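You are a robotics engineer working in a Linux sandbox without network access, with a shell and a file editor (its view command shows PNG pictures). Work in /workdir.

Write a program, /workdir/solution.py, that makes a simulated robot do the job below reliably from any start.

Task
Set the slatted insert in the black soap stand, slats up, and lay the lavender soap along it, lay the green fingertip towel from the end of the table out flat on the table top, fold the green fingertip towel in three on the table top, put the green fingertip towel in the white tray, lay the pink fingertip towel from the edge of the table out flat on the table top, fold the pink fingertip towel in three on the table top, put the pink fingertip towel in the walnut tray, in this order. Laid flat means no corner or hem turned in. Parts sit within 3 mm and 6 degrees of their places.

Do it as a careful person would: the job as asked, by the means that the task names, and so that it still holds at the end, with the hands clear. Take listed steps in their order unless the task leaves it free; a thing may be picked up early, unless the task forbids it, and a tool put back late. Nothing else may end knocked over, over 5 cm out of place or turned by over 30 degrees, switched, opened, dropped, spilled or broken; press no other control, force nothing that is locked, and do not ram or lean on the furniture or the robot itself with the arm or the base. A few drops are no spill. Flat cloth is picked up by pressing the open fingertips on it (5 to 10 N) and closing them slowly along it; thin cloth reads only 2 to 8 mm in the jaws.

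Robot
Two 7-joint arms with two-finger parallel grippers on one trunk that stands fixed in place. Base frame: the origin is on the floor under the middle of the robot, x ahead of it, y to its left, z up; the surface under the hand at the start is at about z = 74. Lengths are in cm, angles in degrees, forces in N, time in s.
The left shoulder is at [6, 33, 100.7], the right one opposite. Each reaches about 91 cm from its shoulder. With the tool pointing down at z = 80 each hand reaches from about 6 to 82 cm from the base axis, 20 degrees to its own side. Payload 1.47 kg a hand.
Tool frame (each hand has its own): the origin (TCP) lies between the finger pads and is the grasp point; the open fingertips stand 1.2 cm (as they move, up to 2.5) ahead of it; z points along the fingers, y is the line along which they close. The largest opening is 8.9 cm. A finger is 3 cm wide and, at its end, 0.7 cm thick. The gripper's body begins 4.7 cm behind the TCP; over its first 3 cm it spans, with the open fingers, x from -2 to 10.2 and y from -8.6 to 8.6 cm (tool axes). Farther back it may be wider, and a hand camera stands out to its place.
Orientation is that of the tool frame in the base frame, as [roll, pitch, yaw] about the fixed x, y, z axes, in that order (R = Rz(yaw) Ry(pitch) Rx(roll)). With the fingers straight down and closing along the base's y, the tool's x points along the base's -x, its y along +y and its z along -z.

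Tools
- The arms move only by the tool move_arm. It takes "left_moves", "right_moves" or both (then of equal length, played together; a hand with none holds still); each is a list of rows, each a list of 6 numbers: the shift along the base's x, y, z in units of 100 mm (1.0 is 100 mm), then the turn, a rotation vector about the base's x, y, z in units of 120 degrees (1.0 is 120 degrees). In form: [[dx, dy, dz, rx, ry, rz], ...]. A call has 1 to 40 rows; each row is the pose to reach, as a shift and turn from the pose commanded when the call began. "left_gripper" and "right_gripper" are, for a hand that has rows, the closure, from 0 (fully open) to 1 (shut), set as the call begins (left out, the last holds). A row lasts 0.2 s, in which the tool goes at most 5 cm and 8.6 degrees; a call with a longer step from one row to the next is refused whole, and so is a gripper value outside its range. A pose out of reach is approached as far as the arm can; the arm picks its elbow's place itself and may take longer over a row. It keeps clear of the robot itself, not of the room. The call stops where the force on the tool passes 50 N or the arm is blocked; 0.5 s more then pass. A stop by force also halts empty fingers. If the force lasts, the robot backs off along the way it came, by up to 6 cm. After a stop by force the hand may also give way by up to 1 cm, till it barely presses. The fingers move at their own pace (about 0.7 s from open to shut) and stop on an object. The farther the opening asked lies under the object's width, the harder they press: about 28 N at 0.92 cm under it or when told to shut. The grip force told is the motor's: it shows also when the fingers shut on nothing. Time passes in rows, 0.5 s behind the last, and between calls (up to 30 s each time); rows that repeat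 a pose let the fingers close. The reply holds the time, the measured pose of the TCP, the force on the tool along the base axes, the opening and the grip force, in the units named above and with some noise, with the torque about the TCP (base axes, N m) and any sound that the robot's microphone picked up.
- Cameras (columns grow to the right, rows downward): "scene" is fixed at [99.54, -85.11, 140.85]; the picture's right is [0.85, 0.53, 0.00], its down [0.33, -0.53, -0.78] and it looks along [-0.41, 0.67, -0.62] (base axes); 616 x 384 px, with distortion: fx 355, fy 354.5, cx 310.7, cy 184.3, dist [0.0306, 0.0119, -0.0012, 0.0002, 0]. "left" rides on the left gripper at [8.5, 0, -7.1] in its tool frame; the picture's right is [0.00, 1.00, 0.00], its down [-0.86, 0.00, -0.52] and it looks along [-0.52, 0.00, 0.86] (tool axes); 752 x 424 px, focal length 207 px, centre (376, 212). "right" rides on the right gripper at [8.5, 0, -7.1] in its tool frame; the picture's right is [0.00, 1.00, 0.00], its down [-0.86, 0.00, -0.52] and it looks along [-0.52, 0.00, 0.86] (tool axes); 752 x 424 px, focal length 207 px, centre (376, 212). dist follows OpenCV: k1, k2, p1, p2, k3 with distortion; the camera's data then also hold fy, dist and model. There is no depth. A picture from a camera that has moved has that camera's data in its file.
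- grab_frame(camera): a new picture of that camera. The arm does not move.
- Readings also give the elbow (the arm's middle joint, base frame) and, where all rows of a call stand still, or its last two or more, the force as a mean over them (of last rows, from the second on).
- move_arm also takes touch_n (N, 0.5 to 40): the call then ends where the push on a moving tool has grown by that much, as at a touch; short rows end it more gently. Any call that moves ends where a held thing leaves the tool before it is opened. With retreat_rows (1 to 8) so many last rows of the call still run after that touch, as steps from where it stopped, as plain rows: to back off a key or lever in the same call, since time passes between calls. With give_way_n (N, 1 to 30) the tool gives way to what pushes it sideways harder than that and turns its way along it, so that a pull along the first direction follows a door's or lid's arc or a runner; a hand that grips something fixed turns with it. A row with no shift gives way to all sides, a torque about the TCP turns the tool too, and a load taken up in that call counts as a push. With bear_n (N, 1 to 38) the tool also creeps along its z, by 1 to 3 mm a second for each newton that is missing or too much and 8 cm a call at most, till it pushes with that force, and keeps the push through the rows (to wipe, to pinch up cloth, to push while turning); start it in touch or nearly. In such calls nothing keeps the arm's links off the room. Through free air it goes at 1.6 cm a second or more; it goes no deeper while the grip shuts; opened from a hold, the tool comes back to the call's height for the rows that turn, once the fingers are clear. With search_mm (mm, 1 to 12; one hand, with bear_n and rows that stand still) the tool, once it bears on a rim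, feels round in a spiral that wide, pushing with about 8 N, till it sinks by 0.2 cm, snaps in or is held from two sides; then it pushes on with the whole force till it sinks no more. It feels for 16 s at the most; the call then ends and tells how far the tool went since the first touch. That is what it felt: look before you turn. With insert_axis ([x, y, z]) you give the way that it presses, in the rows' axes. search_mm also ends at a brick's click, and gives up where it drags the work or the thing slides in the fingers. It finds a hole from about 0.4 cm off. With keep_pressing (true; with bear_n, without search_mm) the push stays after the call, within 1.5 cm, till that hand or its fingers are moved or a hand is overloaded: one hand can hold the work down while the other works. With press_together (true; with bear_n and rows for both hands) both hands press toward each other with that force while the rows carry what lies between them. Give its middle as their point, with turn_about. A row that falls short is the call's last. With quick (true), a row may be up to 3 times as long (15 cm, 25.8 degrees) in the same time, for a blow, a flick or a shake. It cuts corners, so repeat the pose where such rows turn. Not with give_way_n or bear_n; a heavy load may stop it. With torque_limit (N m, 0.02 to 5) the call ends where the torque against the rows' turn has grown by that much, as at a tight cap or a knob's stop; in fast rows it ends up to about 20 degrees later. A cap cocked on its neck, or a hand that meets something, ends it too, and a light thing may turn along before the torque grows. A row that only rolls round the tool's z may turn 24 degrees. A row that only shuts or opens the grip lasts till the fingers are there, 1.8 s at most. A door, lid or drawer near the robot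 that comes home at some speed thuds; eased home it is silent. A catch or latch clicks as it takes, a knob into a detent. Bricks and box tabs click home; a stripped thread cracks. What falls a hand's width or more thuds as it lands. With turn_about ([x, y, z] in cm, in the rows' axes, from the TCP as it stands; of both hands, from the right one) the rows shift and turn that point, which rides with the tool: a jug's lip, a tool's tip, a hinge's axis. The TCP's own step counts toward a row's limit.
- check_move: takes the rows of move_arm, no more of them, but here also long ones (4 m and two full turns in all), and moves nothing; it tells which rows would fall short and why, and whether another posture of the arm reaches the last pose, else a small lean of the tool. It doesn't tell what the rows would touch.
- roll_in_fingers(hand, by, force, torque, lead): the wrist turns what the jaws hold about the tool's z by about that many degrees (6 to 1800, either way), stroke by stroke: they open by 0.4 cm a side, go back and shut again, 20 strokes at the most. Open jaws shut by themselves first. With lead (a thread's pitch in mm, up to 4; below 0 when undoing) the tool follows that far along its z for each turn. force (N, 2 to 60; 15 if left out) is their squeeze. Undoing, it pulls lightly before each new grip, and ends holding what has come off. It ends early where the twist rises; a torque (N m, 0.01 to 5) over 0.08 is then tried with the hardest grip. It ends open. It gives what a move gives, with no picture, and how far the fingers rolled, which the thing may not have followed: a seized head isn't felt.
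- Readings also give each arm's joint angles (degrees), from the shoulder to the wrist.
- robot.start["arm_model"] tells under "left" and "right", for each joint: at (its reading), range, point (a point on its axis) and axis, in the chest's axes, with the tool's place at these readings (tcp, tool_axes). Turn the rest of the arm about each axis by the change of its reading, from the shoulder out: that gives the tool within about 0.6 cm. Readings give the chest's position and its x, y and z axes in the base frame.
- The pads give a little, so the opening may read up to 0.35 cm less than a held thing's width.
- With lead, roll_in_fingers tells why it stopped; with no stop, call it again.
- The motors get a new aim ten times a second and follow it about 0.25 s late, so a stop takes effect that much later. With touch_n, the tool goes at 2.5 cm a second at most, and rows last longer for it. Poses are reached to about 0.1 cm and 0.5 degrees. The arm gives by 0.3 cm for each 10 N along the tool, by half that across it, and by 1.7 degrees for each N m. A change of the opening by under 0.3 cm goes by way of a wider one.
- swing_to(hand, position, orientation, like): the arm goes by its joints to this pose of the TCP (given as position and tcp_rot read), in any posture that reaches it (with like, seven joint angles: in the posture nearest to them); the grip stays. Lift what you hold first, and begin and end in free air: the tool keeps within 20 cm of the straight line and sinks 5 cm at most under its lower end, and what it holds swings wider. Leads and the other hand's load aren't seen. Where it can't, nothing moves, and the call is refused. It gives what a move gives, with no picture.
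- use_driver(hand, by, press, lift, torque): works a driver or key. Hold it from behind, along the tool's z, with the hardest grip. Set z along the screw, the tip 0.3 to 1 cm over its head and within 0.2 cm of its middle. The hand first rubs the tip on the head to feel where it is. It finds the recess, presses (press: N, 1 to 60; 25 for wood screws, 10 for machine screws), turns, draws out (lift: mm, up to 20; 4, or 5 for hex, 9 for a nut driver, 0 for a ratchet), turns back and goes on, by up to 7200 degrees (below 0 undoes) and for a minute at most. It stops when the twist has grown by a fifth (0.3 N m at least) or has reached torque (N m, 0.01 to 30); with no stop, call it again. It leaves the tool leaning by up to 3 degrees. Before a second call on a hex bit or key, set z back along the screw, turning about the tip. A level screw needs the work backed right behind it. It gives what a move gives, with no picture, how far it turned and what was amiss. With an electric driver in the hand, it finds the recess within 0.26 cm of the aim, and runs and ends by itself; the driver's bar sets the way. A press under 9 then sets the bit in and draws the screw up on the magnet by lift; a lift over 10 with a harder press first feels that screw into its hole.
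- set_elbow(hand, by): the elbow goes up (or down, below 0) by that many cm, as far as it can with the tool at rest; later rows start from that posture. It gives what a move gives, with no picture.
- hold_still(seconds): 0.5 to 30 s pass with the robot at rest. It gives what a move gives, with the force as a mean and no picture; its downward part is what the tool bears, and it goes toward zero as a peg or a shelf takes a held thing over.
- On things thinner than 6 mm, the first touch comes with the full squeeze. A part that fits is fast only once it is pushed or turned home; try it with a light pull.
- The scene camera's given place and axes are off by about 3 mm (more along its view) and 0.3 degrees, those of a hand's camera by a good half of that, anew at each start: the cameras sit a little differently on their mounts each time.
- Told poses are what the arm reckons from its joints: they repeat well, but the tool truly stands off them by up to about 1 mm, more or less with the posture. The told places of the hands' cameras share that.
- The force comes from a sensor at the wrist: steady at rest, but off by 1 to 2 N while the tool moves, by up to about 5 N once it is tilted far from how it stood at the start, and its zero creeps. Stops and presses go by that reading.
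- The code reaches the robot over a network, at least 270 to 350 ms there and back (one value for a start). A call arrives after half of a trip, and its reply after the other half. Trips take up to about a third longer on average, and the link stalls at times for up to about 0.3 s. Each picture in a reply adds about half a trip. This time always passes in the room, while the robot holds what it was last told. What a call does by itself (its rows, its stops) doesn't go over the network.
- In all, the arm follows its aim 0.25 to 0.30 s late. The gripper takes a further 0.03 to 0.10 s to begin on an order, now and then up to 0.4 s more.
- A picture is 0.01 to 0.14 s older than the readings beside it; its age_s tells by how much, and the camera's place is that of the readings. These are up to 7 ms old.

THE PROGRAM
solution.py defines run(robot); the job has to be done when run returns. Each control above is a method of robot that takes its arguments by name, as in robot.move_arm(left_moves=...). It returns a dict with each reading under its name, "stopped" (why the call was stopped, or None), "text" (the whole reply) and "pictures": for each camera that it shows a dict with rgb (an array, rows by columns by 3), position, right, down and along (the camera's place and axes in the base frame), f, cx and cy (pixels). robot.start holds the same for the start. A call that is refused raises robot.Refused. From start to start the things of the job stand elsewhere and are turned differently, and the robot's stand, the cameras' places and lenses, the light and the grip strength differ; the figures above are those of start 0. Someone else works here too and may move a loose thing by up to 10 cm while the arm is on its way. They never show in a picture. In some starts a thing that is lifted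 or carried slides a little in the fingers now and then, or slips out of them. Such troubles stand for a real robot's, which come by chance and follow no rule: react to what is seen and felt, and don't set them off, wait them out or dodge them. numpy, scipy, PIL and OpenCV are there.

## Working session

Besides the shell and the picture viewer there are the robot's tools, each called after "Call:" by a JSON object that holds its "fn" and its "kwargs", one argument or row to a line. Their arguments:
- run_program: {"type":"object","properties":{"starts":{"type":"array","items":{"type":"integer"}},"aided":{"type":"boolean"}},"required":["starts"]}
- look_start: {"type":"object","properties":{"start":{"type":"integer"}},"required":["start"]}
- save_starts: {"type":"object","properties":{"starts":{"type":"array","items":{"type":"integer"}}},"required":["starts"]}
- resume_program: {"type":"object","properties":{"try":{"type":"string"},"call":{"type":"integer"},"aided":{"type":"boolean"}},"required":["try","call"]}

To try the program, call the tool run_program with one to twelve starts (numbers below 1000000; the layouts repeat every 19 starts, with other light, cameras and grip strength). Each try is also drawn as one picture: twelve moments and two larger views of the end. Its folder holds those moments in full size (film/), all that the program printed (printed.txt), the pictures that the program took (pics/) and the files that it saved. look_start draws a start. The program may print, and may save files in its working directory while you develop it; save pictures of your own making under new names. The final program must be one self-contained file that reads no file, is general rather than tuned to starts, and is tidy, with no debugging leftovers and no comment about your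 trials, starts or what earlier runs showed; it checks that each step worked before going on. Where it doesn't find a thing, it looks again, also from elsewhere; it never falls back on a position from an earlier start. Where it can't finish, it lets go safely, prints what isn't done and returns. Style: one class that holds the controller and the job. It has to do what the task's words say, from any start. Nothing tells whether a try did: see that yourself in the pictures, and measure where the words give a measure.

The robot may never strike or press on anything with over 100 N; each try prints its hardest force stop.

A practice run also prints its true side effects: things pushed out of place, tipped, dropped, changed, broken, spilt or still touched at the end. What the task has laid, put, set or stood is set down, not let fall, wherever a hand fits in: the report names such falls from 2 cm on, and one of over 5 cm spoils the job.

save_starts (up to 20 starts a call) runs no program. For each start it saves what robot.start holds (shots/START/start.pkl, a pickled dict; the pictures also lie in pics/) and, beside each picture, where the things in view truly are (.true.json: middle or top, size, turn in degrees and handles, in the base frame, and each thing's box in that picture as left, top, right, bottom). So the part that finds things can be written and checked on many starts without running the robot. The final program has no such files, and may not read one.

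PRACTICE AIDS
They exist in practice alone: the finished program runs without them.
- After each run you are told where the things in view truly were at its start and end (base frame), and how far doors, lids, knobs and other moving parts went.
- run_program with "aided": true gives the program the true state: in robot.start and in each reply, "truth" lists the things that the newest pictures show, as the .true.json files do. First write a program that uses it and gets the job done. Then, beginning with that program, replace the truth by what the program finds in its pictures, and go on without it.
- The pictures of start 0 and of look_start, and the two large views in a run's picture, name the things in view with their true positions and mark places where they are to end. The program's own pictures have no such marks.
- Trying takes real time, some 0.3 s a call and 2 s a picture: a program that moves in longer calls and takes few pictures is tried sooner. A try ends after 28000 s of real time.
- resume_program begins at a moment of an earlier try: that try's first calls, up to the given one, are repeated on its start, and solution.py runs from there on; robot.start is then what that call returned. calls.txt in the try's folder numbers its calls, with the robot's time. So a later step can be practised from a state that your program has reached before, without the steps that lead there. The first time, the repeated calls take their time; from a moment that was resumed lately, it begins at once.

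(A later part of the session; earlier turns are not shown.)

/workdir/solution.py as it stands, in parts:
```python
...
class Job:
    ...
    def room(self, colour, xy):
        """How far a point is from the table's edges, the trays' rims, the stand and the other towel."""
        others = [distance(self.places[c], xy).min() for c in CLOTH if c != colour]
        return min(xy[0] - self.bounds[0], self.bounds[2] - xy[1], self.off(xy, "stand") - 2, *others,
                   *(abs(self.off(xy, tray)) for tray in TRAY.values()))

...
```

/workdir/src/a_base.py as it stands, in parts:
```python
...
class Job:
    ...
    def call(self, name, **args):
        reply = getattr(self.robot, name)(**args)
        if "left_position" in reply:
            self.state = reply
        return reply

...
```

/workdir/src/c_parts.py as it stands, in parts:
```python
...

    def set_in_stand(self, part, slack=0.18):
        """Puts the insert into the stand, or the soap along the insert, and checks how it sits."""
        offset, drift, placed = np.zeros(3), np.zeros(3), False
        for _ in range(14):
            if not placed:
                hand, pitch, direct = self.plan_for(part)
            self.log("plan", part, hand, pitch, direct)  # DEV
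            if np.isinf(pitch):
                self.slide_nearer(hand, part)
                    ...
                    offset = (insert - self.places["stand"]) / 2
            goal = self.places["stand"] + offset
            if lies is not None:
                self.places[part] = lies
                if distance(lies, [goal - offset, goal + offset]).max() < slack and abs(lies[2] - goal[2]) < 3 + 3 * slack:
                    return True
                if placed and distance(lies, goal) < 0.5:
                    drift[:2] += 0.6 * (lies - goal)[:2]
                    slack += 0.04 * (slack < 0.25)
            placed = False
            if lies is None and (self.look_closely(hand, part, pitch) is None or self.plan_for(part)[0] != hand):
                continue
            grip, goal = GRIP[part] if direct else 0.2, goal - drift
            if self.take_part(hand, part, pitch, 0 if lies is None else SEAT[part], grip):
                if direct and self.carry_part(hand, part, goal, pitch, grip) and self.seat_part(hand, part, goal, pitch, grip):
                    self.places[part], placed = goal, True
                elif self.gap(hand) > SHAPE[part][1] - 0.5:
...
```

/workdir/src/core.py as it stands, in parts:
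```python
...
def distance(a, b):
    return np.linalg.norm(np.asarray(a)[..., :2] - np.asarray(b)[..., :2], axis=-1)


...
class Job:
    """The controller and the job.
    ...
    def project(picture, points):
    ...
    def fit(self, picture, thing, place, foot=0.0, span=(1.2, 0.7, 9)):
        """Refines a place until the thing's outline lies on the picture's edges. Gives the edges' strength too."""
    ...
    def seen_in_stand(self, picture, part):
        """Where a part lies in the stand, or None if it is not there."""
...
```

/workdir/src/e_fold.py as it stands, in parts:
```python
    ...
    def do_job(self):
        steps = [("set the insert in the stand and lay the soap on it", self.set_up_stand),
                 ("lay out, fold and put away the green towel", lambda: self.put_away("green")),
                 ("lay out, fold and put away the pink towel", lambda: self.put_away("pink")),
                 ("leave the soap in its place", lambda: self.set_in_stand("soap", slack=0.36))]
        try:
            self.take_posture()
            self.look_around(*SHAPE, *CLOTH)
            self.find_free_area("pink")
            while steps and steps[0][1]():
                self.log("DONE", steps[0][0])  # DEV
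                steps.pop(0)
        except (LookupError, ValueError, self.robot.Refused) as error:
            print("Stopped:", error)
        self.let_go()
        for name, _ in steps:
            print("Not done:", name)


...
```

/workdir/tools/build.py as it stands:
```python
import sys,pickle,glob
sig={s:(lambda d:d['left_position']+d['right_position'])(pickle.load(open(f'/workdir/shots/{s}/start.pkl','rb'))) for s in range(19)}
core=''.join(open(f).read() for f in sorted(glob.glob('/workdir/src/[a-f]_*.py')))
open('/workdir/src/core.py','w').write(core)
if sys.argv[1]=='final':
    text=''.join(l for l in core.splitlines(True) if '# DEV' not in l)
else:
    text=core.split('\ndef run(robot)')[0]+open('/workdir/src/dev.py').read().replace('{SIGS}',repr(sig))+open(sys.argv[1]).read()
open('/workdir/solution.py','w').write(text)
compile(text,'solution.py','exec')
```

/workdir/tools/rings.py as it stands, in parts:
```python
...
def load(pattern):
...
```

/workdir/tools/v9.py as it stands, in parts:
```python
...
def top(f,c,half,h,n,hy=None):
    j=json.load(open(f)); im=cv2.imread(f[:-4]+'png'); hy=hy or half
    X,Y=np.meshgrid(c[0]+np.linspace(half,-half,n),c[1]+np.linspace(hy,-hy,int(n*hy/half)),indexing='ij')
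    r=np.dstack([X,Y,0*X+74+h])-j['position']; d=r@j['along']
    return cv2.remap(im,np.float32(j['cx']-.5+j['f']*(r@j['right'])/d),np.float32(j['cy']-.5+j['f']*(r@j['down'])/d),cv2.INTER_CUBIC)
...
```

View /workdir/view/a.png

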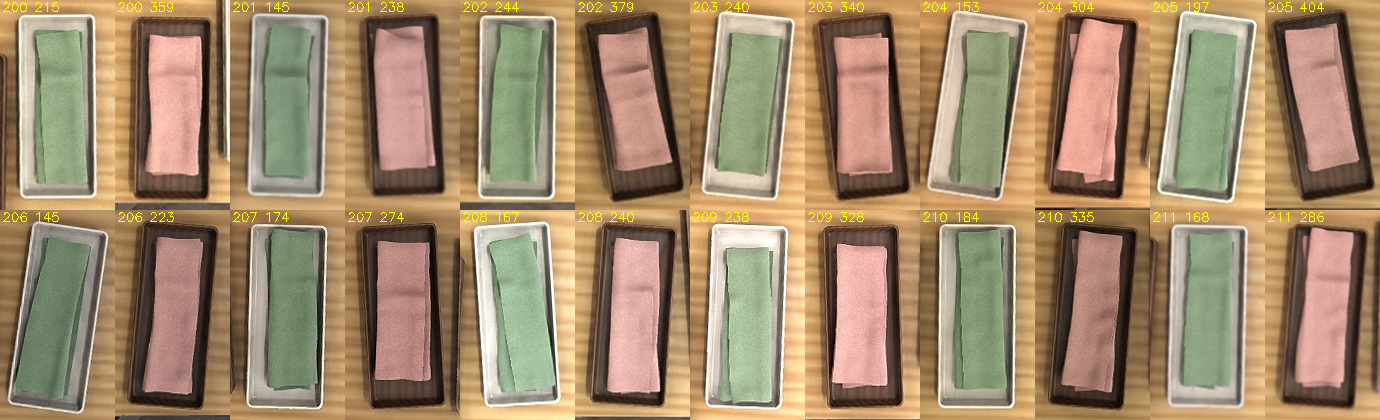

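```bash
cd /workdir && python3 - <<'E'
p='src/a_base.py'; s=open(p).read()
a='''        reply = getattr(self.robot, name)(**args)
'''
b='''        """Works a control, keeps its readings and tells if an arm has met the room."""
        reply = getattr(self.robot, name)(**args)
        for line in reply["text"].splitlines():
            if "leant on" in line or "blocked" in line:
                print("Warning:", line)
'''
assert s.count(a)==1
open(p,'w').write(s.replace(a,b))
E
python3 tools/build.py final && diff final_v1.py solution.py; cp solution.py final_v2.py
```

```text
87a88
>         """Works a control, keeps its readings and tells if an arm has met the room."""
88a90,92
>         for line in reply["text"].splitlines():
>             if "leant on" in line or "blocked" in line:
>                 print("Warning:", line)
```

Call:
{"fn": "run_program", "kwargs": {
  "starts": [212,213,214,215,216,217,218,227,228,229,222,225]
}}

```text
start 212: the program ran to its end; ended at 580 s after 242 calls; force stops 0; side effects: none; picture: runs/035_start212/film.png
truly, at the start (base frame, cm): slatted insert middle [79.4, 11.5, 74.8], turned 10.0 degrees; lavender soap middle [70.8, -9.5, 75.1], turned 151.0 degrees; fingertip towel middle [58.7, 30.4, 76.5], its own corners [[63.5, 29.6, 74.3], [58.5, 21.5, 74.3], [51.8, 22.4, 74.3], [66.7, 34.7, 74.3]], 23% lying open; table top top [65.0, -25.5, 74.0], turned -90.0 degrees; tray white top [49.1, -48.5, 74.6], turned -5.0 degrees; fingertip towel middle [35.0, 28.2, 76.0], its own corners [[38.3, 35.8, 74.3], [44.0, 27.9, 74.3], [23.0, 23.2, 74.3], [36.1, 33.5, 76.7]], 34% lying open; tray walnut top [44.9, -28.6, 74.6], turned 1.0 degrees; walnut tray middle [44.9, -28.6, 75.3], turned 1.0 degrees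; soap stand middle [62.0, -3.5, 74.9], turned -90.0 degrees
truly, at the end (base frame, cm): slatted insert middle [61.9, -3.4, 75.8], turned 90.0 degrees; lavender soap middle [62.0, -3.5, 77.8], turned -91.0 degrees; fingertip towel middle [48.6, -48.8, 75.5], its own corners [[33.5, -51.8, 75.0], [62.7, -54.3, 75.0], [62.9, -45.1, 76.3], [33.8, -46.1, 76.9]], 37% lying open; table top top [65.0, -25.5, 74.0], turned -90.0 degrees; tray white top [49.1, -48.5, 74.6], turned -5.0 degrees; fingertip towel middle [45.2, -28.4, 75.6], its own corners [[57.1, -23.3, 74.9], [58.6, -33.2, 76.2], [32.9, -31.7, 77.8], [30.9, -25.7, 75.2]], 35% lying open; tray walnut top [44.9, -28.6, 74.6], turned 1.0 degrees; walnut tray middle [44.9, -28.6, 75.3], turned 1.0 degrees; soap stand middle [62.0, -3.5, 74.9], turned -90.0 degrees; white tray middle [49.1, -48.5, 75.3], turned -5.0 degrees

start 213: the program ran to its end; ended at 789 s after 308 calls; force stops 0; side effects: none; picture: runs/035_start213/film.png
truly, at the start (base frame, cm): slatted insert middle [50.8, 7.8, 74.8], turned 95.0 degrees; lavender soap middle [73.0, -6.9, 75.1], turned 41.0 degrees; fingertip towel middle [58.7, 30.3, 76.5], its own corners [[63.6, 29.5, 74.3], [58.5, 21.4, 74.3], [51.8, 22.4, 74.3], [66.7, 34.6, 74.3]], 23% lying open; table top top [65.0, -25.5, 74.0], turned -90.0 degrees; tray white top [43.9, -47.4, 74.6], turned 5.0 degrees; fingertip towel middle [35.0, 28.2, 76.0], its own corners [[38.3, 35.8, 74.3], [44.0, 27.9, 74.3], [23.0, 23.2, 74.3], [36.1, 33.4, 76.7]], 34% lying open; tray walnut top [42.4, -28.3, 74.6], turned 3.0 degrees; walnut tray middle [42.4, -28.3, 75.3], turned 3.0 degrees; soap stand middle [62.0, -3.5, 74.9], turned -90.0 degrees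; white tray middle [43.9, -47.4, 75.3], turned 5.0 degrees
truly, at the end (base frame, cm): slatted insert middle [62.0, -3.3, 75.8], turned 90.0 degrees; lavender soap middle [62.0, -3.5, 77.8], turned 90.0 degrees; fingertip towel middle [44.4, -47.4, 75.6], its own corners [[56.7, -41.8, 76.6], [57.9, -50.5, 74.9], [31.8, -53.7, 74.9], [31.0, -45.3, 76.8]], 34% lying open; table top top [65.0, -25.5, 74.0], turned -90.0 degrees; tray white top [43.9, -47.4, 74.6], turned 5.0 degrees; fingertip towel middle [42.0, -28.3, 75.6], its own corners [[30.0, -34.3, 77.6], [28.0, -25.0, 74.9], [53.8, -22.0, 74.9], [55.0, -31.3, 76.7]], 35% lying open; tray walnut top [42.4, -28.3, 74.6], turned 3.0 degrees; walnut tray middle [42.4, -28.3, 75.3], turned 3.0 degrees; white tray middle [43.9, -47.4, 75.3], turned 5.0 degrees; soap stand middle [62.0, -3.5, 74.9], turned -90.0 degrees

start 214: the program ran to its end; ended at 613 s after 248 calls; force stops 0; side effects: none; picture: runs/035_start214/film.png
truly, at the start (base frame, cm): slatted insert middle [61.6, 18.2, 74.8], turned -45.0 degrees; lavender soap middle [76.0, 10.2, 75.1], turned 77.0 degrees; fingertip towel middle [63.7, 35.3, 76.5], its own corners [[68.6, 34.5, 74.3], [63.5, 26.4, 74.3], [56.8, 27.4, 74.3], [71.7, 39.6, 74.3]], 23% lying open; table top top [70.0, -20.5, 74.0], turned -90.0 degrees; tray white top [52.7, -42.6, 74.6], turned 3.0 degrees; fingertip towel middle [40.0, 33.2, 76.0], its own corners [[43.3, 40.8, 74.3], [49.0, 32.9, 74.3], [28.0, 28.2, 74.3], [41.1, 38.4, 76.7]], 34% lying open; tray walnut top [50.4, -22.9, 74.6], turned 7.0 degrees; walnut tray middle [50.4, -22.9, 75.3], turned 7.0 degrees; soap stand middle [67.0, 1.5, 74.9], turned -90.0 degrees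; white tray middle [52.7, -42.6, 75.3], turned 3.0 degrees
truly, at the end (base frame, cm): slatted insert middle [66.9, 1.6, 75.8], turned -90.0 degrees; lavender soap middle [66.9, 1.5, 77.8], turned -90.0 degrees; fingertip towel middle [52.6, -42.1, 75.5], its own corners [[65.4, -46.7, 75.1], [65.5, -37.6, 76.6], [40.0, -36.7, 76.7], [39.2, -47.3, 74.9]], 35% lying open; table top top [70.0, -20.5, 74.0], turned -90.0 degrees; tray white top [52.7, -42.6, 74.6], turned 3.0 degrees; fingertip towel middle [51.5, -22.6, 75.6], its own corners [[66.7, -25.4, 76.7], [38.0, -28.3, 76.1], [35.5, -20.7, 74.9], [65.0, -15.9, 74.9]], 36% lying open; tray walnut top [50.4, -22.9, 74.6], turned 7.0 degrees; walnut tray middle [50.4, -22.9, 75.3], turned 7.0 degrees; white tray middle [52.7, -42.6, 75.3], turned 3.0 degrees; soap stand middle [67.0, 1.5, 74.9], turned -90.0 degrees

start 215: the program ran to its end; ended at 514 s after 217 calls; force stops 0; side effects: none; picture: runs/035_start215/film.png
truly, at the start (base frame, cm): slatted insert middle [58.6, 11.9, 74.8], turned -173.0 degrees; lavender soap middle [60.3, -15.9, 75.1], turned 179.0 degrees; fingertip towel middle [58.7, 30.3, 76.5], its own corners [[63.6, 29.5, 74.3], [58.5, 21.4, 74.3], [51.8, 22.4, 74.3], [66.7, 34.6, 74.3]], 23% lying open; table top top [65.0, -25.5, 74.0], turned -90.0 degrees; tray white top [47.7, -47.3, 74.6], turned 1.0 degrees; fingertip towel middle [40.1, 32.0, 75.9], its own corners [[41.8, 39.4, 74.3], [49.5, 31.0, 74.3], [27.6, 28.2, 74.3], [40.6, 37.1, 77.5]], 35% lying open; tray walnut top [44.8, -29.6, 74.6], turned -2.0 degrees; walnut tray middle [44.8, -29.6, 75.3], turned -2.0 degrees; soap stand middle [62.0, -3.5, 74.9], turned -90.0 degrees
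truly, at the end (base frame, cm): slatted insert middle [62.1, -3.5, 75.8], turned 90.0 degrees; lavender soap middle [62.1, -3.4, 77.8], turned -90.0 degrees; fingertip towel middle [47.2, -47.3, 75.6], its own corners [[61.0, -42.0, 74.9], [31.7, -44.0, 75.2], [33.4, -52.6, 75.2], [61.9, -50.9, 76.4]], 36% lying open; table top top [65.0, -25.5, 74.0], turned -90.0 degrees; tray white top [47.7, -47.3, 74.6], turned 1.0 degrees; fingertip towel middle [44.6, -29.4, 75.6], its own corners [[58.3, -34.5, 76.6], [30.5, -32.9, 76.9], [29.4, -26.1, 74.9], [58.9, -25.2, 74.9]], 34% lying open; tray walnut top [44.8, -29.6, 74.6], turned -2.0 degrees; walnut tray middle [44.8, -29.6, 75.3], turned -2.0 degrees; white tray middle [47.7, -47.3, 75.3], turned 1.0 degrees; soap stand middle [62.0, -3.5, 74.9], turned -90.0 degrees

start 216: the program ran to its end; ended at 524 s after 211 calls; force stops 0; side effects: none; picture: runs/035_start216/film.png
truly, at the start (base frame, cm): slatted insert middle [79.6, 5.3, 74.8], turned 53.0 degrees; lavender soap middle [57.4, 2.6, 75.1], turned -6.0 degrees; fingertip towel middle [63.7, 35.3, 76.5], its own corners [[68.6, 34.5, 74.3], [63.5, 26.4, 74.3], [56.8, 27.4, 74.3], [71.7, 39.6, 74.3]], 23% lying open; table top top [70.0, -20.5, 74.0], turned -90.0 degrees; tray white top [47.1, -42.2, 74.6], turned 4.0 degrees; fingertip towel middle [40.0, 33.2, 76.0], its own corners [[43.3, 40.8, 74.3], [49.0, 32.9, 74.3], [28.0, 28.2, 74.3], [41.1, 38.4, 76.7]], 34% lying open; tray walnut top [49.6, -22.2, 74.6], turned -2.0 degrees; walnut tray middle [49.6, -22.2, 75.3], turned -2.0 degrees; soap stand middle [67.0, 1.5, 74.9], turned -90.0 degrees
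truly, at the end (base frame, cm): slatted insert middle [67.0, 1.5, 75.8], turned -90.0 degrees; lavender soap middle [67.1, 1.6, 77.8], turned -90.0 degrees; fingertip towel middle [47.8, -42.2, 75.5], its own corners [[34.6, -47.4, 74.9], [34.2, -39.2, 76.7], [60.5, -37.3, 76.5], [60.9, -46.6, 75.0]], 35% lying open; table top top [70.0, -20.5, 74.0], turned -90.0 degrees; tray white top [47.1, -42.2, 74.6], turned 4.0 degrees; fingertip towel middle [50.8, -22.5, 75.6], its own corners [[37.0, -27.8, 76.2], [64.8, -26.7, 77.1], [64.9, -17.4, 74.9], [35.4, -18.8, 74.9]], 36% lying open; tray walnut top [49.6, -22.2, 74.6], turned -2.0 degrees; walnut tray middle [49.6, -22.2, 75.3], turned -2.0 degrees; white tray middle [47.1, -42.2, 75.3], turned 4.0 degrees; soap stand middle [67.0, 1.5, 74.9], turned -90.0 degrees

start 217: the program ran to its end; ended at 721 s after 289 calls; force stops 0; side effects: none; picture: runs/035_start217/film.png
truly, at the start (base frame, cm): slatted insert middle [81.8, 9.1, 74.8], turned -71.0 degrees; lavender soap middle [60.2, 12.8, 75.1], turned 88.0 degrees; fingertip towel middle [63.7, 35.3, 76.5], its own corners [[68.6, 34.5, 74.3], [63.5, 26.4, 74.3], [56.8, 27.4, 74.3], [71.7, 39.6, 74.3]], 23% lying open; table top top [70.0, -20.5, 74.0], turned -90.0 degrees; tray white top [53.1, -43.8, 74.6], turned 0.0 degrees; fingertip towel middle [44.6, 33.1, 75.9], its own corners [[48.2, 40.7, 74.3], [54.2, 32.7, 74.3], [32.6, 30.2, 74.3], [41.7, 46.8, 74.3]], 40% lying open; tray walnut top [51.0, -23.2, 74.6], turned -6.0 degrees; walnut tray middle [51.0, -23.2, 75.3], turned -6.0 degrees; soap stand middle [67.0, 1.5, 74.9], turned -90.0 degrees
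truly, at the end (base frame, cm): slatted insert middle [67.1, 1.8, 75.8], turned -90.0 degrees; lavender soap middle [67.1, 1.8, 77.8], turned 90.0 degrees; fingertip towel middle [53.7, -43.5, 75.6], its own corners [[39.4, -39.9, 77.0], [68.2, -39.2, 76.5], [67.4, -48.5, 74.9], [38.0, -45.5, 75.0]], 36% lying open; table top top [70.0, -20.5, 74.0], turned -90.0 degrees; tray white top [53.1, -43.8, 74.6], turned 0.0 degrees; fingertip towel middle [51.5, -23.5, 75.6], its own corners [[65.4, -29.7, 76.4], [37.0, -25.3, 76.8], [36.5, -18.7, 74.9], [66.0, -20.5, 74.9]], 36% lying open; tray walnut top [51.0, -23.2, 74.6], turned -6.0 degrees; walnut tray middle [51.0, -23.2, 75.3], turned -6.0 degrees; white tray middle [53.1, -43.8, 75.3], turned 0.0 degrees; soap stand middle [67.0, 1.5, 74.9], turned -90.0 degrees

start 218: the program ran to its end; ended at 577 s after 234 calls; force stops 0; side effects: none; picture: runs/035_start218/film.png
truly, at the start (base frame, cm): slatted insert middle [63.8, 15.3, 74.8], turned -13.0 degrees; lavender soap middle [71.7, -13.3, 75.1], turned 40.0 degrees; fingertip towel middle [63.7, 35.4, 76.5], its own corners [[68.5, 34.6, 74.3], [63.5, 26.5, 74.3], [56.8, 27.4, 74.3], [71.7, 39.7, 74.3]], 23% lying open; table top top [70.0, -20.5, 74.0], turned -90.0 degrees; tray white top [51.9, -43.9, 74.6], turned 1.0 degrees; fingertip towel middle [40.0, 33.2, 76.0], its own corners [[43.3, 40.8, 74.3], [49.0, 32.9, 74.3], [28.0, 28.2, 74.3], [41.1, 38.5, 76.7]], 34% lying open; tray walnut top [48.5, -24.9, 74.6], turned 0.0 degrees; walnut tray middle [48.5, -24.9, 75.3], turned 0.0 degrees; soap stand middle [67.0, 1.5, 74.9], turned -90.0 degrees; white tray middle [51.9, -43.9, 75.3], turned 1.0 degrees
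truly, at the end (base frame, cm): slatted insert middle [67.0, 1.4, 75.8], turned -90.0 degrees; lavender soap middle [67.0, 1.5, 77.8], turned 90.0 degrees; fingertip towel middle [51.7, -44.0, 75.5], its own corners [[36.8, -48.1, 74.9], [66.2, -48.5, 75.1], [65.8, -39.1, 76.6], [37.0, -41.8, 76.7]], 37% lying open; table top top [70.0, -20.5, 74.0], turned -90.0 degrees; tray white top [51.9, -43.9, 74.6], turned 1.0 degrees; fingertip towel middle [49.4, -24.7, 75.6], its own corners [[35.2, -20.8, 74.9], [37.0, -28.5, 76.9], [62.1, -29.3, 76.6], [61.7, -19.0, 74.9]], 36% lying open; tray walnut top [48.5, -24.9, 74.6], turned 0.0 degrees; walnut tray middle [48.5, -24.9, 75.3], turned 0.0 degrees; white tray middle [51.9, -43.9, 75.3], turned 1.0 degrees; soap stand middle [67.0, 1.5, 74.9], turned -90.0 degrees

start 227: the program ran to its end; ended at 518 s after 212 calls; force stops 0; side effects: none; picture: runs/035_start227/film.png
truly, at the start (base frame, cm): slatted insert middle [57.6, -6.4, 74.8], turned 76.0 degrees; lavender soap middle [71.3, -34.7, 75.1], turned -65.0 degrees; fingertip towel middle [58.7, 10.3, 76.5], its own corners [[63.6, 9.5, 74.3], [58.5, 1.4, 74.3], [51.8, 2.4, 74.3], [66.7, 14.6, 74.3]], 23% lying open; table top top [65.0, -45.5, 74.0], turned -90.0 degrees; tray white top [48.5, -67.9, 74.6], turned 4.0 degrees; fingertip towel middle [35.0, 8.2, 76.0], its own corners [[38.3, 15.8, 74.3], [44.0, 7.9, 74.3], [23.0, 3.2, 74.3], [36.1, 13.4, 76.7]], 34% lying open; tray walnut top [43.0, -49.1, 74.6], turned -4.0 degrees; walnut tray middle [43.0, -49.1, 75.3], turned -4.0 degrees; soap stand middle [62.0, -23.5, 74.9], turned -90.0 degrees; white tray middle [48.5, -67.9, 75.3], turned 4.0 degrees
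truly, at the end (base frame, cm): slatted insert middle [62.0, -23.5, 75.8], turned 90.0 degrees; lavender soap middle [62.0, -23.5, 77.8], turned 90.0 degrees; fingertip towel middle [47.2, -68.2, 75.6], its own corners [[61.2, -63.2, 76.7], [33.1, -65.2, 77.1], [32.2, -72.1, 74.9], [61.2, -72.4, 74.9]], 35% lying open; table top top [65.0, -45.5, 74.0], turned -90.0 degrees; tray white top [48.5, -67.9, 74.6], turned 4.0 degrees; fingertip towel middle [43.1, -48.8, 75.6], its own corners [[56.9, -53.6, 76.5], [28.8, -52.2, 76.5], [28.1, -44.7, 74.9], [57.4, -44.7, 74.9]], 35% lying open; tray walnut top [43.0, -49.1, 74.6], turned -4.0 degrees; soap stand middle [62.0, -23.5, 74.9], turned -90.0 degrees; walnut tray middle [43.0, -49.1, 75.3], turned -4.0 degrees

start 228: the program ran to its end; ended at 1015 s after 399 calls; force stops 0; side effects: none; picture: runs/035_start228/film.png
truly, at the start (base frame, cm): slatted insert middle [81.0, 1.1, 74.8], turned 19.0 degrees; lavender soap middle [64.5, -19.9, 75.1], turned -33.0 degrees; fingertip towel middle [63.7, 25.4, 76.5], its own corners [[68.5, 24.6, 74.3], [63.5, 16.5, 74.3], [56.8, 17.4, 74.3], [71.7, 29.7, 74.3]], 23% lying open; table top top [70.0, -30.5, 74.0], turned -90.0 degrees; tray white top [54.7, -52.9, 74.6], turned -2.0 degrees; fingertip towel middle [40.0, 23.2, 76.0], its own corners [[43.3, 30.8, 74.3], [49.0, 22.9, 74.3], [28.0, 18.2, 74.3], [41.1, 28.5, 76.7]], 34% lying open; tray walnut top [48.0, -33.2, 74.6], turned 2.0 degrees; walnut tray middle [48.0, -33.2, 75.3], turned 2.0 degrees; soap stand middle [67.0, -8.5, 74.9], turned -90.0 degrees
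truly, at the end (base frame, cm): slatted insert middle [67.1, -8.3, 75.8], turned 89.0 degrees; lavender soap middle [67.2, -8.4, 77.8], turned 89.0 degrees; fingertip towel middle [55.4, -52.0, 75.6], its own corners [[42.1, -45.3, 77.2], [70.0, -49.4, 76.7], [68.5, -58.5, 74.9], [39.7, -54.8, 75.0]], 37% lying open; table top top [70.0, -30.5, 74.0], turned -90.0 degrees; tray white top [54.7, -52.9, 74.6], turned -2.0 degrees; fingertip towel middle [48.2, -32.7, 75.5], its own corners [[60.4, -36.7, 76.3], [60.7, -26.9, 75.1], [34.5, -28.1, 74.9], [37.1, -38.1, 78.0]], 36% lying open; tray walnut top [48.0, -33.2, 74.6], turned 2.0 degrees; walnut tray middle [48.0, -33.2, 75.3], turned 2.0 degrees; soap stand middle [67.1, -8.2, 74.9], turned -91.0 degrees; white tray middle [54.7, -52.9, 75.3], turned -2.0 degrees

start 229: the program ran to its end; ended at 678 s after 272 calls; force stops 0; side effects: none; picture: runs/035_start229/film.png
truly, at the start (base frame, cm): slatted insert middle [58.0, -18.4, 74.8], turned 95.0 degrees; lavender soap middle [72.3, 10.1, 75.1], turned 106.0 degrees; fingertip towel middle [63.7, 25.4, 76.5], its own corners [[68.5, 24.6, 74.3], [63.5, 16.5, 74.3], [56.8, 17.4, 74.3], [71.7, 29.7, 74.3]], 23% lying open; table top top [70.0, -30.5, 74.0], turned -90.0 degrees; tray white top [52.0, -53.9, 74.6], turned 0.0 degrees; fingertip towel middle [40.0, 23.2, 76.0], its own corners [[43.3, 30.8, 74.3], [49.0, 22.9, 74.3], [28.0, 18.2, 74.3], [41.1, 28.5, 76.7]], 34% lying open; tray walnut top [49.9, -34.3, 74.6], turned -5.0 degrees; walnut tray middle [49.9, -34.3, 75.3], turned -5.0 degrees; soap stand middle [67.0, -8.5, 74.9], turned -90.0 degrees; white tray middle [52.0, -53.9, 75.3], turned 0.0 degrees
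truly, at the end (base frame, cm): slatted insert middle [67.0, -8.4, 75.8], turned 90.0 degrees; lavender soap middle [67.0, -8.4, 77.8], turned -90.0 degrees; fingertip towel middle [52.4, -53.8, 75.6], its own corners [[39.6, -51.2, 76.7], [37.9, -56.3, 75.1], [64.1, -59.2, 74.9], [65.4, -49.1, 76.8]], 37% lying open; table top top [70.0, -30.5, 74.0], turned -90.0 degrees; tray white top [52.0, -53.9, 74.6], turned 0.0 degrees; fingertip towel middle [50.1, -34.3, 75.6], its own corners [[63.0, -29.7, 74.9], [63.3, -39.0, 76.4], [37.1, -39.0, 76.7], [36.4, -29.1, 74.9]], 35% lying open; tray walnut top [49.9, -34.3, 74.6], turned -5.0 degrees; walnut tray middle [49.9, -34.3, 75.3], turned -5.0 degrees; soap stand middle [67.0, -8.5, 74.9], turned -90.0 degrees; white tray middle [52.0, -53.9, 75.3], turned 0.0 degrees

start 222: the program ran to its end; ended at 581 s after 233 calls; force stops 0; side effects: none; picture: runs/035_start222/film.png
truly, at the start (base frame, cm): slatted insert middle [51.4, -2.8, 74.8], turned 54.0 degrees; lavender soap middle [72.5, -16.0, 75.1], turned 63.0 degrees; fingertip towel middle [58.7, 20.4, 76.5], its own corners [[63.6, 19.6, 74.3], [58.5, 11.5, 74.3], [51.8, 12.4, 74.3], [66.7, 24.7, 74.3]], 23% lying open; table top top [65.0, -35.5, 74.0], turned -90.0 degrees; tray white top [43.8, -57.6, 74.6], turned -6.0 degrees; fingertip towel middle [38.4, 18.2, 75.9], its own corners [[40.2, 25.7, 74.3], [48.4, 17.7, 74.3], [26.0, 14.1, 74.3], [39.1, 23.3, 75.8]], 36% lying open; tray walnut top [44.0, -37.6, 74.6], turned 6.0 degrees; walnut tray middle [44.0, -37.6, 75.3], turned 6.0 degrees; soap stand middle [62.0, -13.5, 74.9], turned -90.0 degrees; white tray middle [43.8, -57.6, 75.3], turned -6.0 degrees
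truly, at the end (base frame, cm): slatted insert middle [62.0, -13.5, 75.8], turned 90.0 degrees; lavender soap middle [62.1, -13.4, 77.8], turned 90.0 degrees; fingertip towel middle [43.8, -58.1, 75.5], its own corners [[58.3, -54.9, 76.3], [29.4, -55.4, 76.9], [28.7, -61.0, 74.9], [58.0, -63.5, 75.4]], 36% lying open; table top top [65.0, -35.5, 74.0], turned -90.0 degrees; tray white top [43.8, -57.6, 74.6], turned -6.0 degrees; fingertip towel middle [43.6, -36.9, 75.6], its own corners [[58.2, -40.0, 76.4], [29.6, -41.2, 76.9], [27.9, -36.3, 74.9], [56.9, -30.8, 74.9]], 36% lying open; tray walnut top [44.0, -37.6, 74.6], turned 6.0 degrees; walnut tray middle [44.0, -37.6, 75.3], turned 6.0 degrees; soap stand middle [62.0, -13.5, 74.9], turned -90.0 degrees

start 225: the program ran to its end; ended at 465 s after 184 calls; force stops 0; side effects: none; picture: runs/035_start225/film.png
truly, at the start (base frame, cm): slatted insert middle [57.8, 4.4, 74.8], turned -104.0 degrees; lavender soap middle [71.4, -23.4, 75.1], turned -45.0 degrees; fingertip towel middle [63.7, 25.4, 76.5], its own corners [[68.5, 24.6, 74.3], [63.5, 16.5, 74.3], [56.8, 17.4, 74.3], [71.7, 29.7, 74.3]], 23% lying open; table top top [70.0, -30.5, 74.0], turned -90.0 degrees; tray white top [49.0, -53.4, 74.6], turned -8.0 degrees; fingertip towel middle [44.2, 26.4, 76.0], its own corners [[47.2, 34.3, 74.3], [53.9, 25.6, 74.3], [31.8, 23.1, 74.3], [45.5, 31.4, 75.5]], 35% lying open; tray walnut top [47.3, -31.2, 74.6], turned -5.0 degrees; walnut tray middle [47.3, -31.2, 75.3], turned -5.0 degrees; soap stand middle [67.0, -8.5, 74.9], turned -90.0 degrees
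truly, at the end (base frame, cm): slatted insert middle [67.0, -8.4, 75.8], turned -90.0 degrees; lavender soap middle [67.0, -8.6, 77.8], turned 90.0 degrees; fingertip towel middle [49.7, -53.2, 75.6], its own corners [[36.5, -46.9, 76.6], [64.7, -51.6, 76.7], [62.3, -60.4, 74.9], [33.6, -54.1, 75.1]], 36% lying open; table top top [70.0, -30.5, 74.0], turned -90.0 degrees; tray white top [49.0, -53.4, 74.6], turned -8.0 degrees; fingertip towel middle [47.7, -30.6, 75.6], its own corners [[33.0, -26.6, 74.9], [62.1, -27.2, 74.9], [60.3, -36.5, 76.6], [33.0, -31.3, 76.5]], 36% lying open; tray walnut top [47.3, -31.2, 74.6], turned -5.0 degrees; walnut tray middle [47.3, -31.2, 75.3], turned -5.0 degrees; soap stand middle [67.0, -8.5, 74.9], turned -90.0 degrees; white tray middle [49.0, -53.4, 75.3], turned -8.0 degrees
```

```bash
cd /workdir; wc -c runs/035_*/printed.txt | tail -13 | awk '{printf "%s ",$1}'; cat > tools/t_stand_un.py <<'E'
import sys,glob,json,cv2,numpy as np,importlib.util
spec=importlib.util.spec_from_file_location('s','/workdir/final_v2.py'); S=importlib.util.module_from_spec(spec); spec.loader.exec_module(S)
np.set_printoptions(precision=2,suppress=True,legacy='1.25')
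class R: start={}
def pic(f):
    j={k:np.array(v) if isinstance(v,list) else v for k,v in json.load(open(f)).items()}
    j['rgb']=cv2.imread(f[:-4]+'png')[...,::-1].copy(); j['gap']=8.88; return j
J=S.Job(R); J.bounds=(20,-100,60); d=sys.argv[1]; st=np.array([float(sys.argv[2]),float(sys.argv[3]),90]); T=[]
for f in sorted(glob.glob(d+'/pics/*_[lr]*.json')):
    p=pic(f)
    if S.distance(p['position'],st)<3 and p['position'][2]<96:
        sc,s=J.fit(p,'stand',st); J.places['stand']=s
        i,so=J.seen_in_stand(p,'insert'),J.seen_in_stand(p,'soap')
        print(f.split('/')[-1],p['position'],'stand',s-st,'insert',None if i is None else i-s,'soap',None if so is None else so-s)
        c=J.project(p,np.r_[st[:2],76]).astype(int); t=cv2.resize(p['rgb'][max(c[1]-85,0):c[1]+85,c[0]-85:c[0]+85,::-1],(340,340),interpolation=cv2.INTER_CUBIC)
        cv2.putText(t,f.split('/')[-1][:3],(2,14),0,0.5,(0,255,255),1); T.append(t)
T+=[0*T[0]]*(-len(T)%4); cv2.imwrite('/workdir/view/a.png',np.vstack([np.hstack(T[i:i+4]) for i in range(0,len(T),4)]))
E
python3 tools/t_stand_un.py runs/035_start228 67 -8.5; echo; python3 tools/t_stand_un.py runs/035_start217 67 1.5
```

```text
0 0 0 0 0 0 0 0 0 0 0 0 0 019_right.json [67.39 -8.31 94.71] stand [-0.21  0.06  0.31] insert None soap None
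029_right.json [66.93 -8.46 94.57] stand [-0.21  0.04  0.36] insert None soap None
049_right.json [66.92 -8.42 94.53] stand [-0.14  0.3  -0.67] insert None soap None
066_right.json [67.06 -8.22 94.47] stand [-0.15  0.3  -0.67] insert [ 0.07 -0.04 -0.18] soap None
068_right.json [67.02 -8.26 94.63] stand [-0.14  0.32 -0.67] insert [ 0.07 -0.06 -0.18] soap None
081_right.json [67.01 -8.24 94.62] stand [-0.16  0.3  -0.67] insert [ 0.07 -0.06 -0.18] soap None
086_right.json [66.89 -8.18 94.58] stand [-0.16  0.31 -0.67] insert [ 0.07 -0.07 -0.18] soap None
102_right.json [66.93 -8.22 94.61] stand [-0.14  0.29 -0.67] insert None soap [0.01 0.19 0.18]
114_right.json [66.98 -8.3  94.59] stand [-0.14  0.3  -0.67] insert None soap [ 0.15 -0.13 -0.36]
450_right.json [67.08 -8.21 94.57] stand [-0.14  0.29 -0.67] insert None soap [ 0.15 -0.13 -0.18]

030_left.json [66.75  1.48 94.45] stand [0.21 0.   0.  ] insert None soap None
051_left.json [67.21  1.52 94.38] stand [ 0.2  -0.01  0.  ] insert None soap None
068_left.json [67.22  1.38 94.32] stand [0.21 0.01 0.  ] insert [0.04 0.16 0.18] soap None
070_left.json [67.13  1.56 94.5 ] stand [0.2  0.02 0.  ] insert [0.05 0.17 0.18] soap None
086_left.json [67.12  1.51 94.45] stand [0.19 0.01 0.  ] insert None soap [0.12 0.13 0.  ]
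335_left.json [67.14  1.58 94.46] stand [0.21 0.03 0.  ] insert None soap [0.12 0.13 0.18]
```

View /workdir/view/a.png

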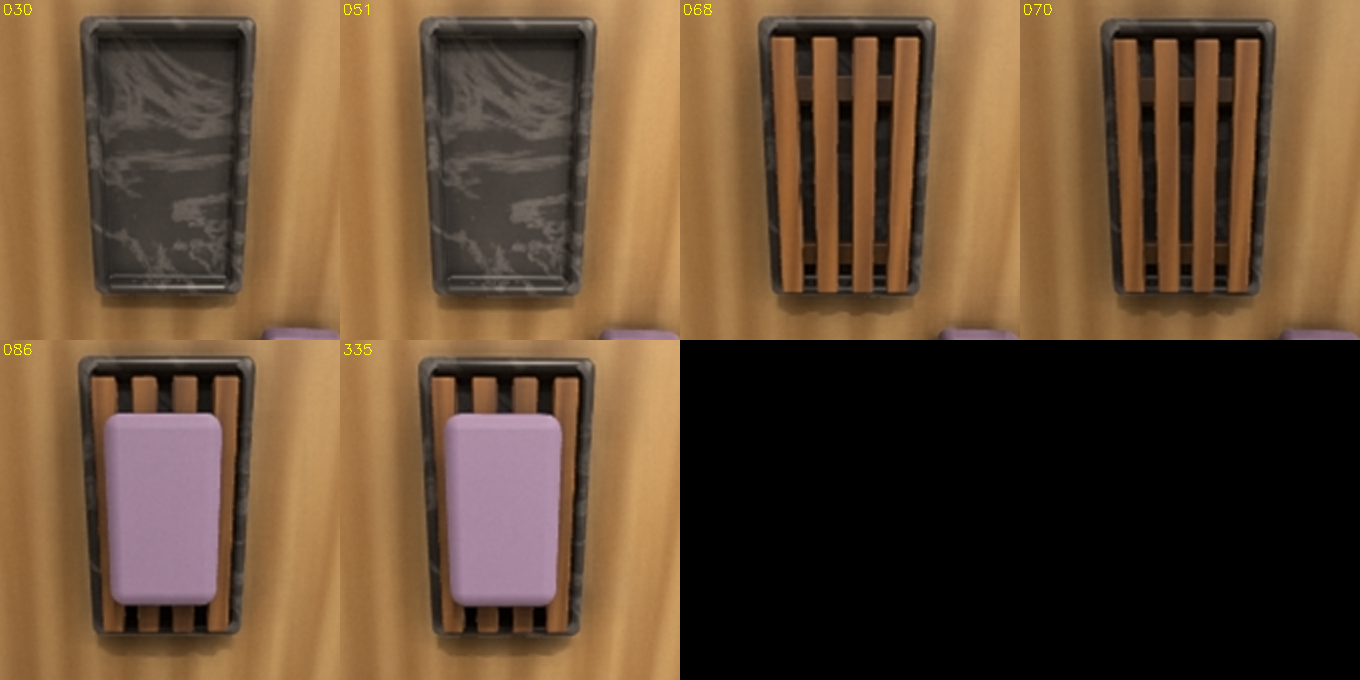

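```bash
cd /workdir && cat tools/t_bias2.py; python3 - <<'E'
import pickle,glob
p=pickle.load(open(sorted(glob.glob('/workdir/runs/033_start111/p*.pkl'))[6],'rb'))
print([t for t in p['truth'] if 'soap' in t['name'] or 'insert' in t['name']])
E
```

```text
import sys,glob,pickle,numpy as np,re
sys.path.insert(0,'/workdir/src')
for d in sorted(glob.glob(sys.argv[1])):
    L=open(d+'/log.txt').read().split('\n'); print(d[-2:],end=' ')
    for i,l in enumerate(L):
        m=re.search(r'#(\d+)\] (close stand|in stand \w+|held|plan \w+ \w+ \d+) ?([\d.]+)? ?(\[.*?\])?',l)
        if not m: continue
        if m[2].startswith('plan'): print('\n    ',m[2],end=' | '); continue
        p=pickle.load(open(glob.glob(d+'/p%03d*'%int(m[1]))[0],'rb')); T={t['name']:np.array(t['centre'][:2]) for t in p['truth'] if 'centre' in t}
        v=np.array(m[4].strip('[]').split(),float)[:2]; S=T.get('soap stand',np.zeros(2))
        if m[2]=='close stand': print('S',np.round(v-S,2),end=' ')
        elif m[2]!='held': print(m[2][9:12],v,'true',np.round(T.get('slatted insert' if 'insert' in m[2] else 'lavender soap',S)-S,1),end=' ')
        else: print('held',v,end=' ')
    print()
[{'name': 'slatted insert', 'centre': [67.1, -8.5, 75.8], 'size': [10.0, 5.6, 1.7], 'yaw': -90.0, 'tilt': 0, 'foot_top_z': [75.0, 76.7]}, {'name': 'lavender soap', 'centre': [71.4, -23.4, 75.1], 'size': [6.8, 4.2, 2.2], 'yaw': -45.0, 'tilt': 0, 'foot_top_z': [74.0, 76.2]}, {'name': 'soap stand', 'centre': [67.0, -8.5, 74.9], 'size': [11.5, 7.1, 1.8], 'yaw': -90.0, 'tilt': 0, 'foot_top_z': [74.0, 75.8]}]
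```

```bash
cd /workdir && cat > tools/t_bias3.py <<'E'
import sys,glob,pickle,numpy as np,re
rows=[]
for d in sorted(glob.glob('/workdir/runs/03[123]_*')):
    seen=set()
    for l in open(d+'/log.txt'):
        m=re.search(r'#(\d+)\] in stand (\w+) ([\d.]+) \[(.*?)\]',l)
        if not m or float(m[3])<0.85: continue
        f=glob.glob(d+'/p%03d*'%int(m[1]))[0]; p=pickle.load(open(f,'rb')); T={t['name']:np.array(t['centre'][:2]) for t in p['truth'] if 'centre' in t}
        v=np.array(m[4].split(),float)[:2]; tr=T['slatted insert' if m[2]=='insert' else 'lavender soap']-T['soap stand']
        key=(m[2],tuple(np.round(tr,1)),f[-8:])
        if key in seen or np.abs(tr).max()>1: continue
        seen.add(key); head=np.sign(-p['down'][1])   # picture top points along this y
        rows.append((d[-3:],m[2],f.split('_')[-1][:-4],head,v,tr))
for part in('insert','soap'):
  for hand in('left','right'):
    R=[r for r in rows if r[1]==part and r[2]==hand]
    if not R: continue
    e=np.array([r[4]-r[5] for r in R]); print(part,hand,len(R),'head',{r[3] for r in R},'meas-true mean',e.mean(0).round(2),'sd',e.std(0).round(2),'| meas mean',np.mean([r[4] for r in R],0).round(2),'sd',np.std([r[4] for r in R],0).round(2),'| true mean',np.mean([r[5] for r in R],0).round(2),np.std([r[5] for r in R],0).round(2))
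    print('   y err',np.sort(e[:,1]).round(2)); print('   x err',np.sort(e[:,0]).round(2))
E
python3 tools/t_bias3.py
```

```text
insert left 9 head {np.float64(-1.0)} meas-true mean [-0.01 -0.06] sd [0.02 0.03] | meas mean [-0.   -0.01] sd [0.06 0.08] | true mean [0.01 0.04] [0.06 0.08]
   y err [-0.11 -0.09 -0.08 -0.07 -0.04 -0.04 -0.04 -0.03 -0.03]
   x err [-0.05 -0.03 -0.03 -0.03 -0.02 -0.01 -0.01  0.01  0.04]
insert right 19 head {np.float64(1.0)} meas-true mean [-0.01  0.01] sd [0.03 0.04] | meas mean [0.03 0.03] sd [0.05 0.06] | true mean [0.04 0.02] [0.05 0.07]
   y err [-0.06 -0.06 -0.04 -0.03 -0.03 -0.03  0.    0.    0.03  0.03  0.03  0.03
  0.03  0.04  0.04  0.04  0.07  0.08  0.08]
   x err [-0.05 -0.04 -0.04 -0.04 -0.04 -0.03 -0.03 -0.02 -0.02 -0.01 -0.01  0.01
  0.01  0.02  0.03  0.03  0.03  0.03  0.04]
soap left 5 head {np.float64(-1.0)} meas-true mean [-0.   -0.09] sd [0.03 0.02] | meas mean [0.04 0.03] sd [0.1  0.11] | true mean [0.04 0.12] [0.08 0.1 ]
   y err [-0.13 -0.09 -0.09 -0.07 -0.06]
   x err [-0.03 -0.03 -0.02  0.02  0.05]
soap right 23 head {np.float64(1.0)} meas-true mean [0.   0.01] sd [0.05 0.03] | meas mean [0.05 0.07] sd [0.08 0.11] | true mean [0.04 0.06] [0.08 0.11]
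   y err [-0.04 -0.03 -0.03 -0.02 -0.01 -0.01 -0.    0.    0.    0.    0.01  0.01
  0.01  0.03  0.03  0.03  0.03  0.04  0.04  0.04  0.05  0.05  0.06]
   x err [-0.07 -0.06 -0.06 -0.04 -0.04 -0.04 -0.03 -0.03 -0.01 -0.01 -0.    0.
  0.    0.01  0.02  0.03  0.03  0.03  0.03  0.05  0.06  0.09  0.11]
```

```bash
cd /workdir && python3 - <<'E'
import glob,json,cv2,numpy as np
T=[]
for f in sorted(glob.glob('runs/035_start228/pics/*_[lr]*.json'))[4:16]:
    j=json.load(open(f)); im=cv2.imread(f[:-4]+'png')[:,150:600]; im=cv2.resize(im,None,fx=.7,fy=.7,interpolation=cv2.INTER_AREA)
    cv2.putText(im,f.split('/')[-1][:5]+str(np.round(j['position'])),(2,14),0,0.5,(0,255,255),1); T.append(im)
cv2.imwrite('view/a.png',np.vstack([np.hstack(T[i:i+4]) for i in range(0,12,4)]))
E
sed -n 8,48p runs/035_start228/calls.txt | tr '\n' ';'
```

```text
8 25.8 s move_arm;9 27.8 s move_arm;10 29.7 s move_arm;11 33.0 s move_arm;12 34.8 s move_arm;13 36.0 s move_arm;14 39.5 s move_arm;15 39.9 s grab_frame;16 43.8 s move_arm;17 44.3 s grab_frame;18 48.0 s move_arm;19 48.5 s grab_frame;20 49.0 s grab_frame;21 55.7 s move_arm;22 56.1 s grab_frame;23 60.1 s move_arm;24 60.5 s grab_frame;25 62.9 s move_arm;26 64.7 s move_arm;27 66.5 s move_arm;28 70.1 s move_arm;29 70.5 s grab_frame;30 72.2 s move_arm;31 73.8 s move_arm;32 77.2 s move_arm;33 78.8 s move_arm;34 80.4 s move_arm;35 82.2 s move_arm;36 83.5 s move_arm;37 87.2 s move_arm;38 87.6 s grab_frame;39 91.5 s move_arm;40 91.9 s grab_frame;41 93.9 s move_arm;42 95.6 s move_arm;43 97.3 s move_arm;44 101.0 s move_arm;45 101.4 s grab_frame;46 103.5 s move_arm;47 105.7 s move_arm;48 107.5 s move_arm;
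```

View /workdir/view/a.png

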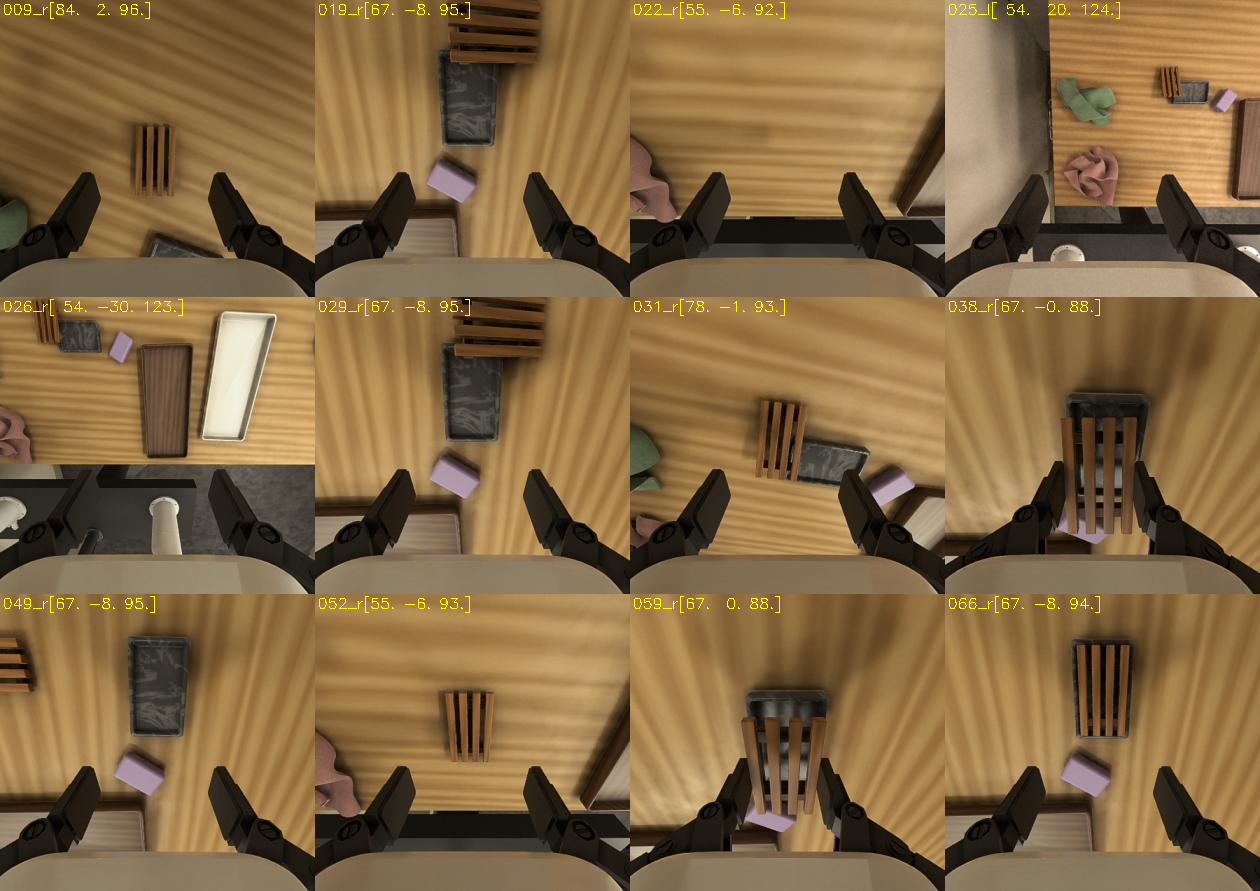

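```bash
cd /workdir && python3 - <<'E'
def sub(p,*pairs):
    s=open(p).read()
    for a,b in pairs:
        assert s.count(a)==1,(p,a,s.count(a))
        s=s.replace(a,b)
    open(p,'w').write(s)
sub('src/c_parts.py',("slack=0.18","slack=0.13"),("slack += 0.04 * (slack < 0.25)","slack += 0.035 * (slack < 0.19)"))
sub('src/e_fold.py',("slack=0.36","slack=0.24"))
E
python3 tools/build.py final && diff final_v2.py solution.py; cp solution.py final_v3.py; python3 tools/v9.py 'runs/035_*' flat 170 8; cp view/a.png view/flat035.png;  python3 tools/v9.py 'runs/035_*' tray 200 12; python3 - <<'E'
import cv2,numpy as np
a,b=cv2.imread('/workdir/view/flat035.png'),cv2.imread('/workdir/view/a.png'); w=max(a.shape[1],b.shape[1])
cv2.imwrite('/workdir/view/a.png',np.vstack([np.pad(x,((0,0),(0,w-x.shape[1]),(0,0))) for x in (a,b)]))
E
```

```text
519c519
<     def set_in_stand(self, part, slack=0.18):
---
>     def set_in_stand(self, part, slack=0.13):
545c545
<                     slack += 0.04 * (slack < 0.25)
---
>                     slack += 0.035 * (slack < 0.19)
908c908
<                  ("leave the soap in its place", lambda: self.set_in_stand("soap", slack=0.36))]
---
>                  ("leave the soap in its place", lambda: self.set_in_stand("soap", slack=0.24))]
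24
24
```

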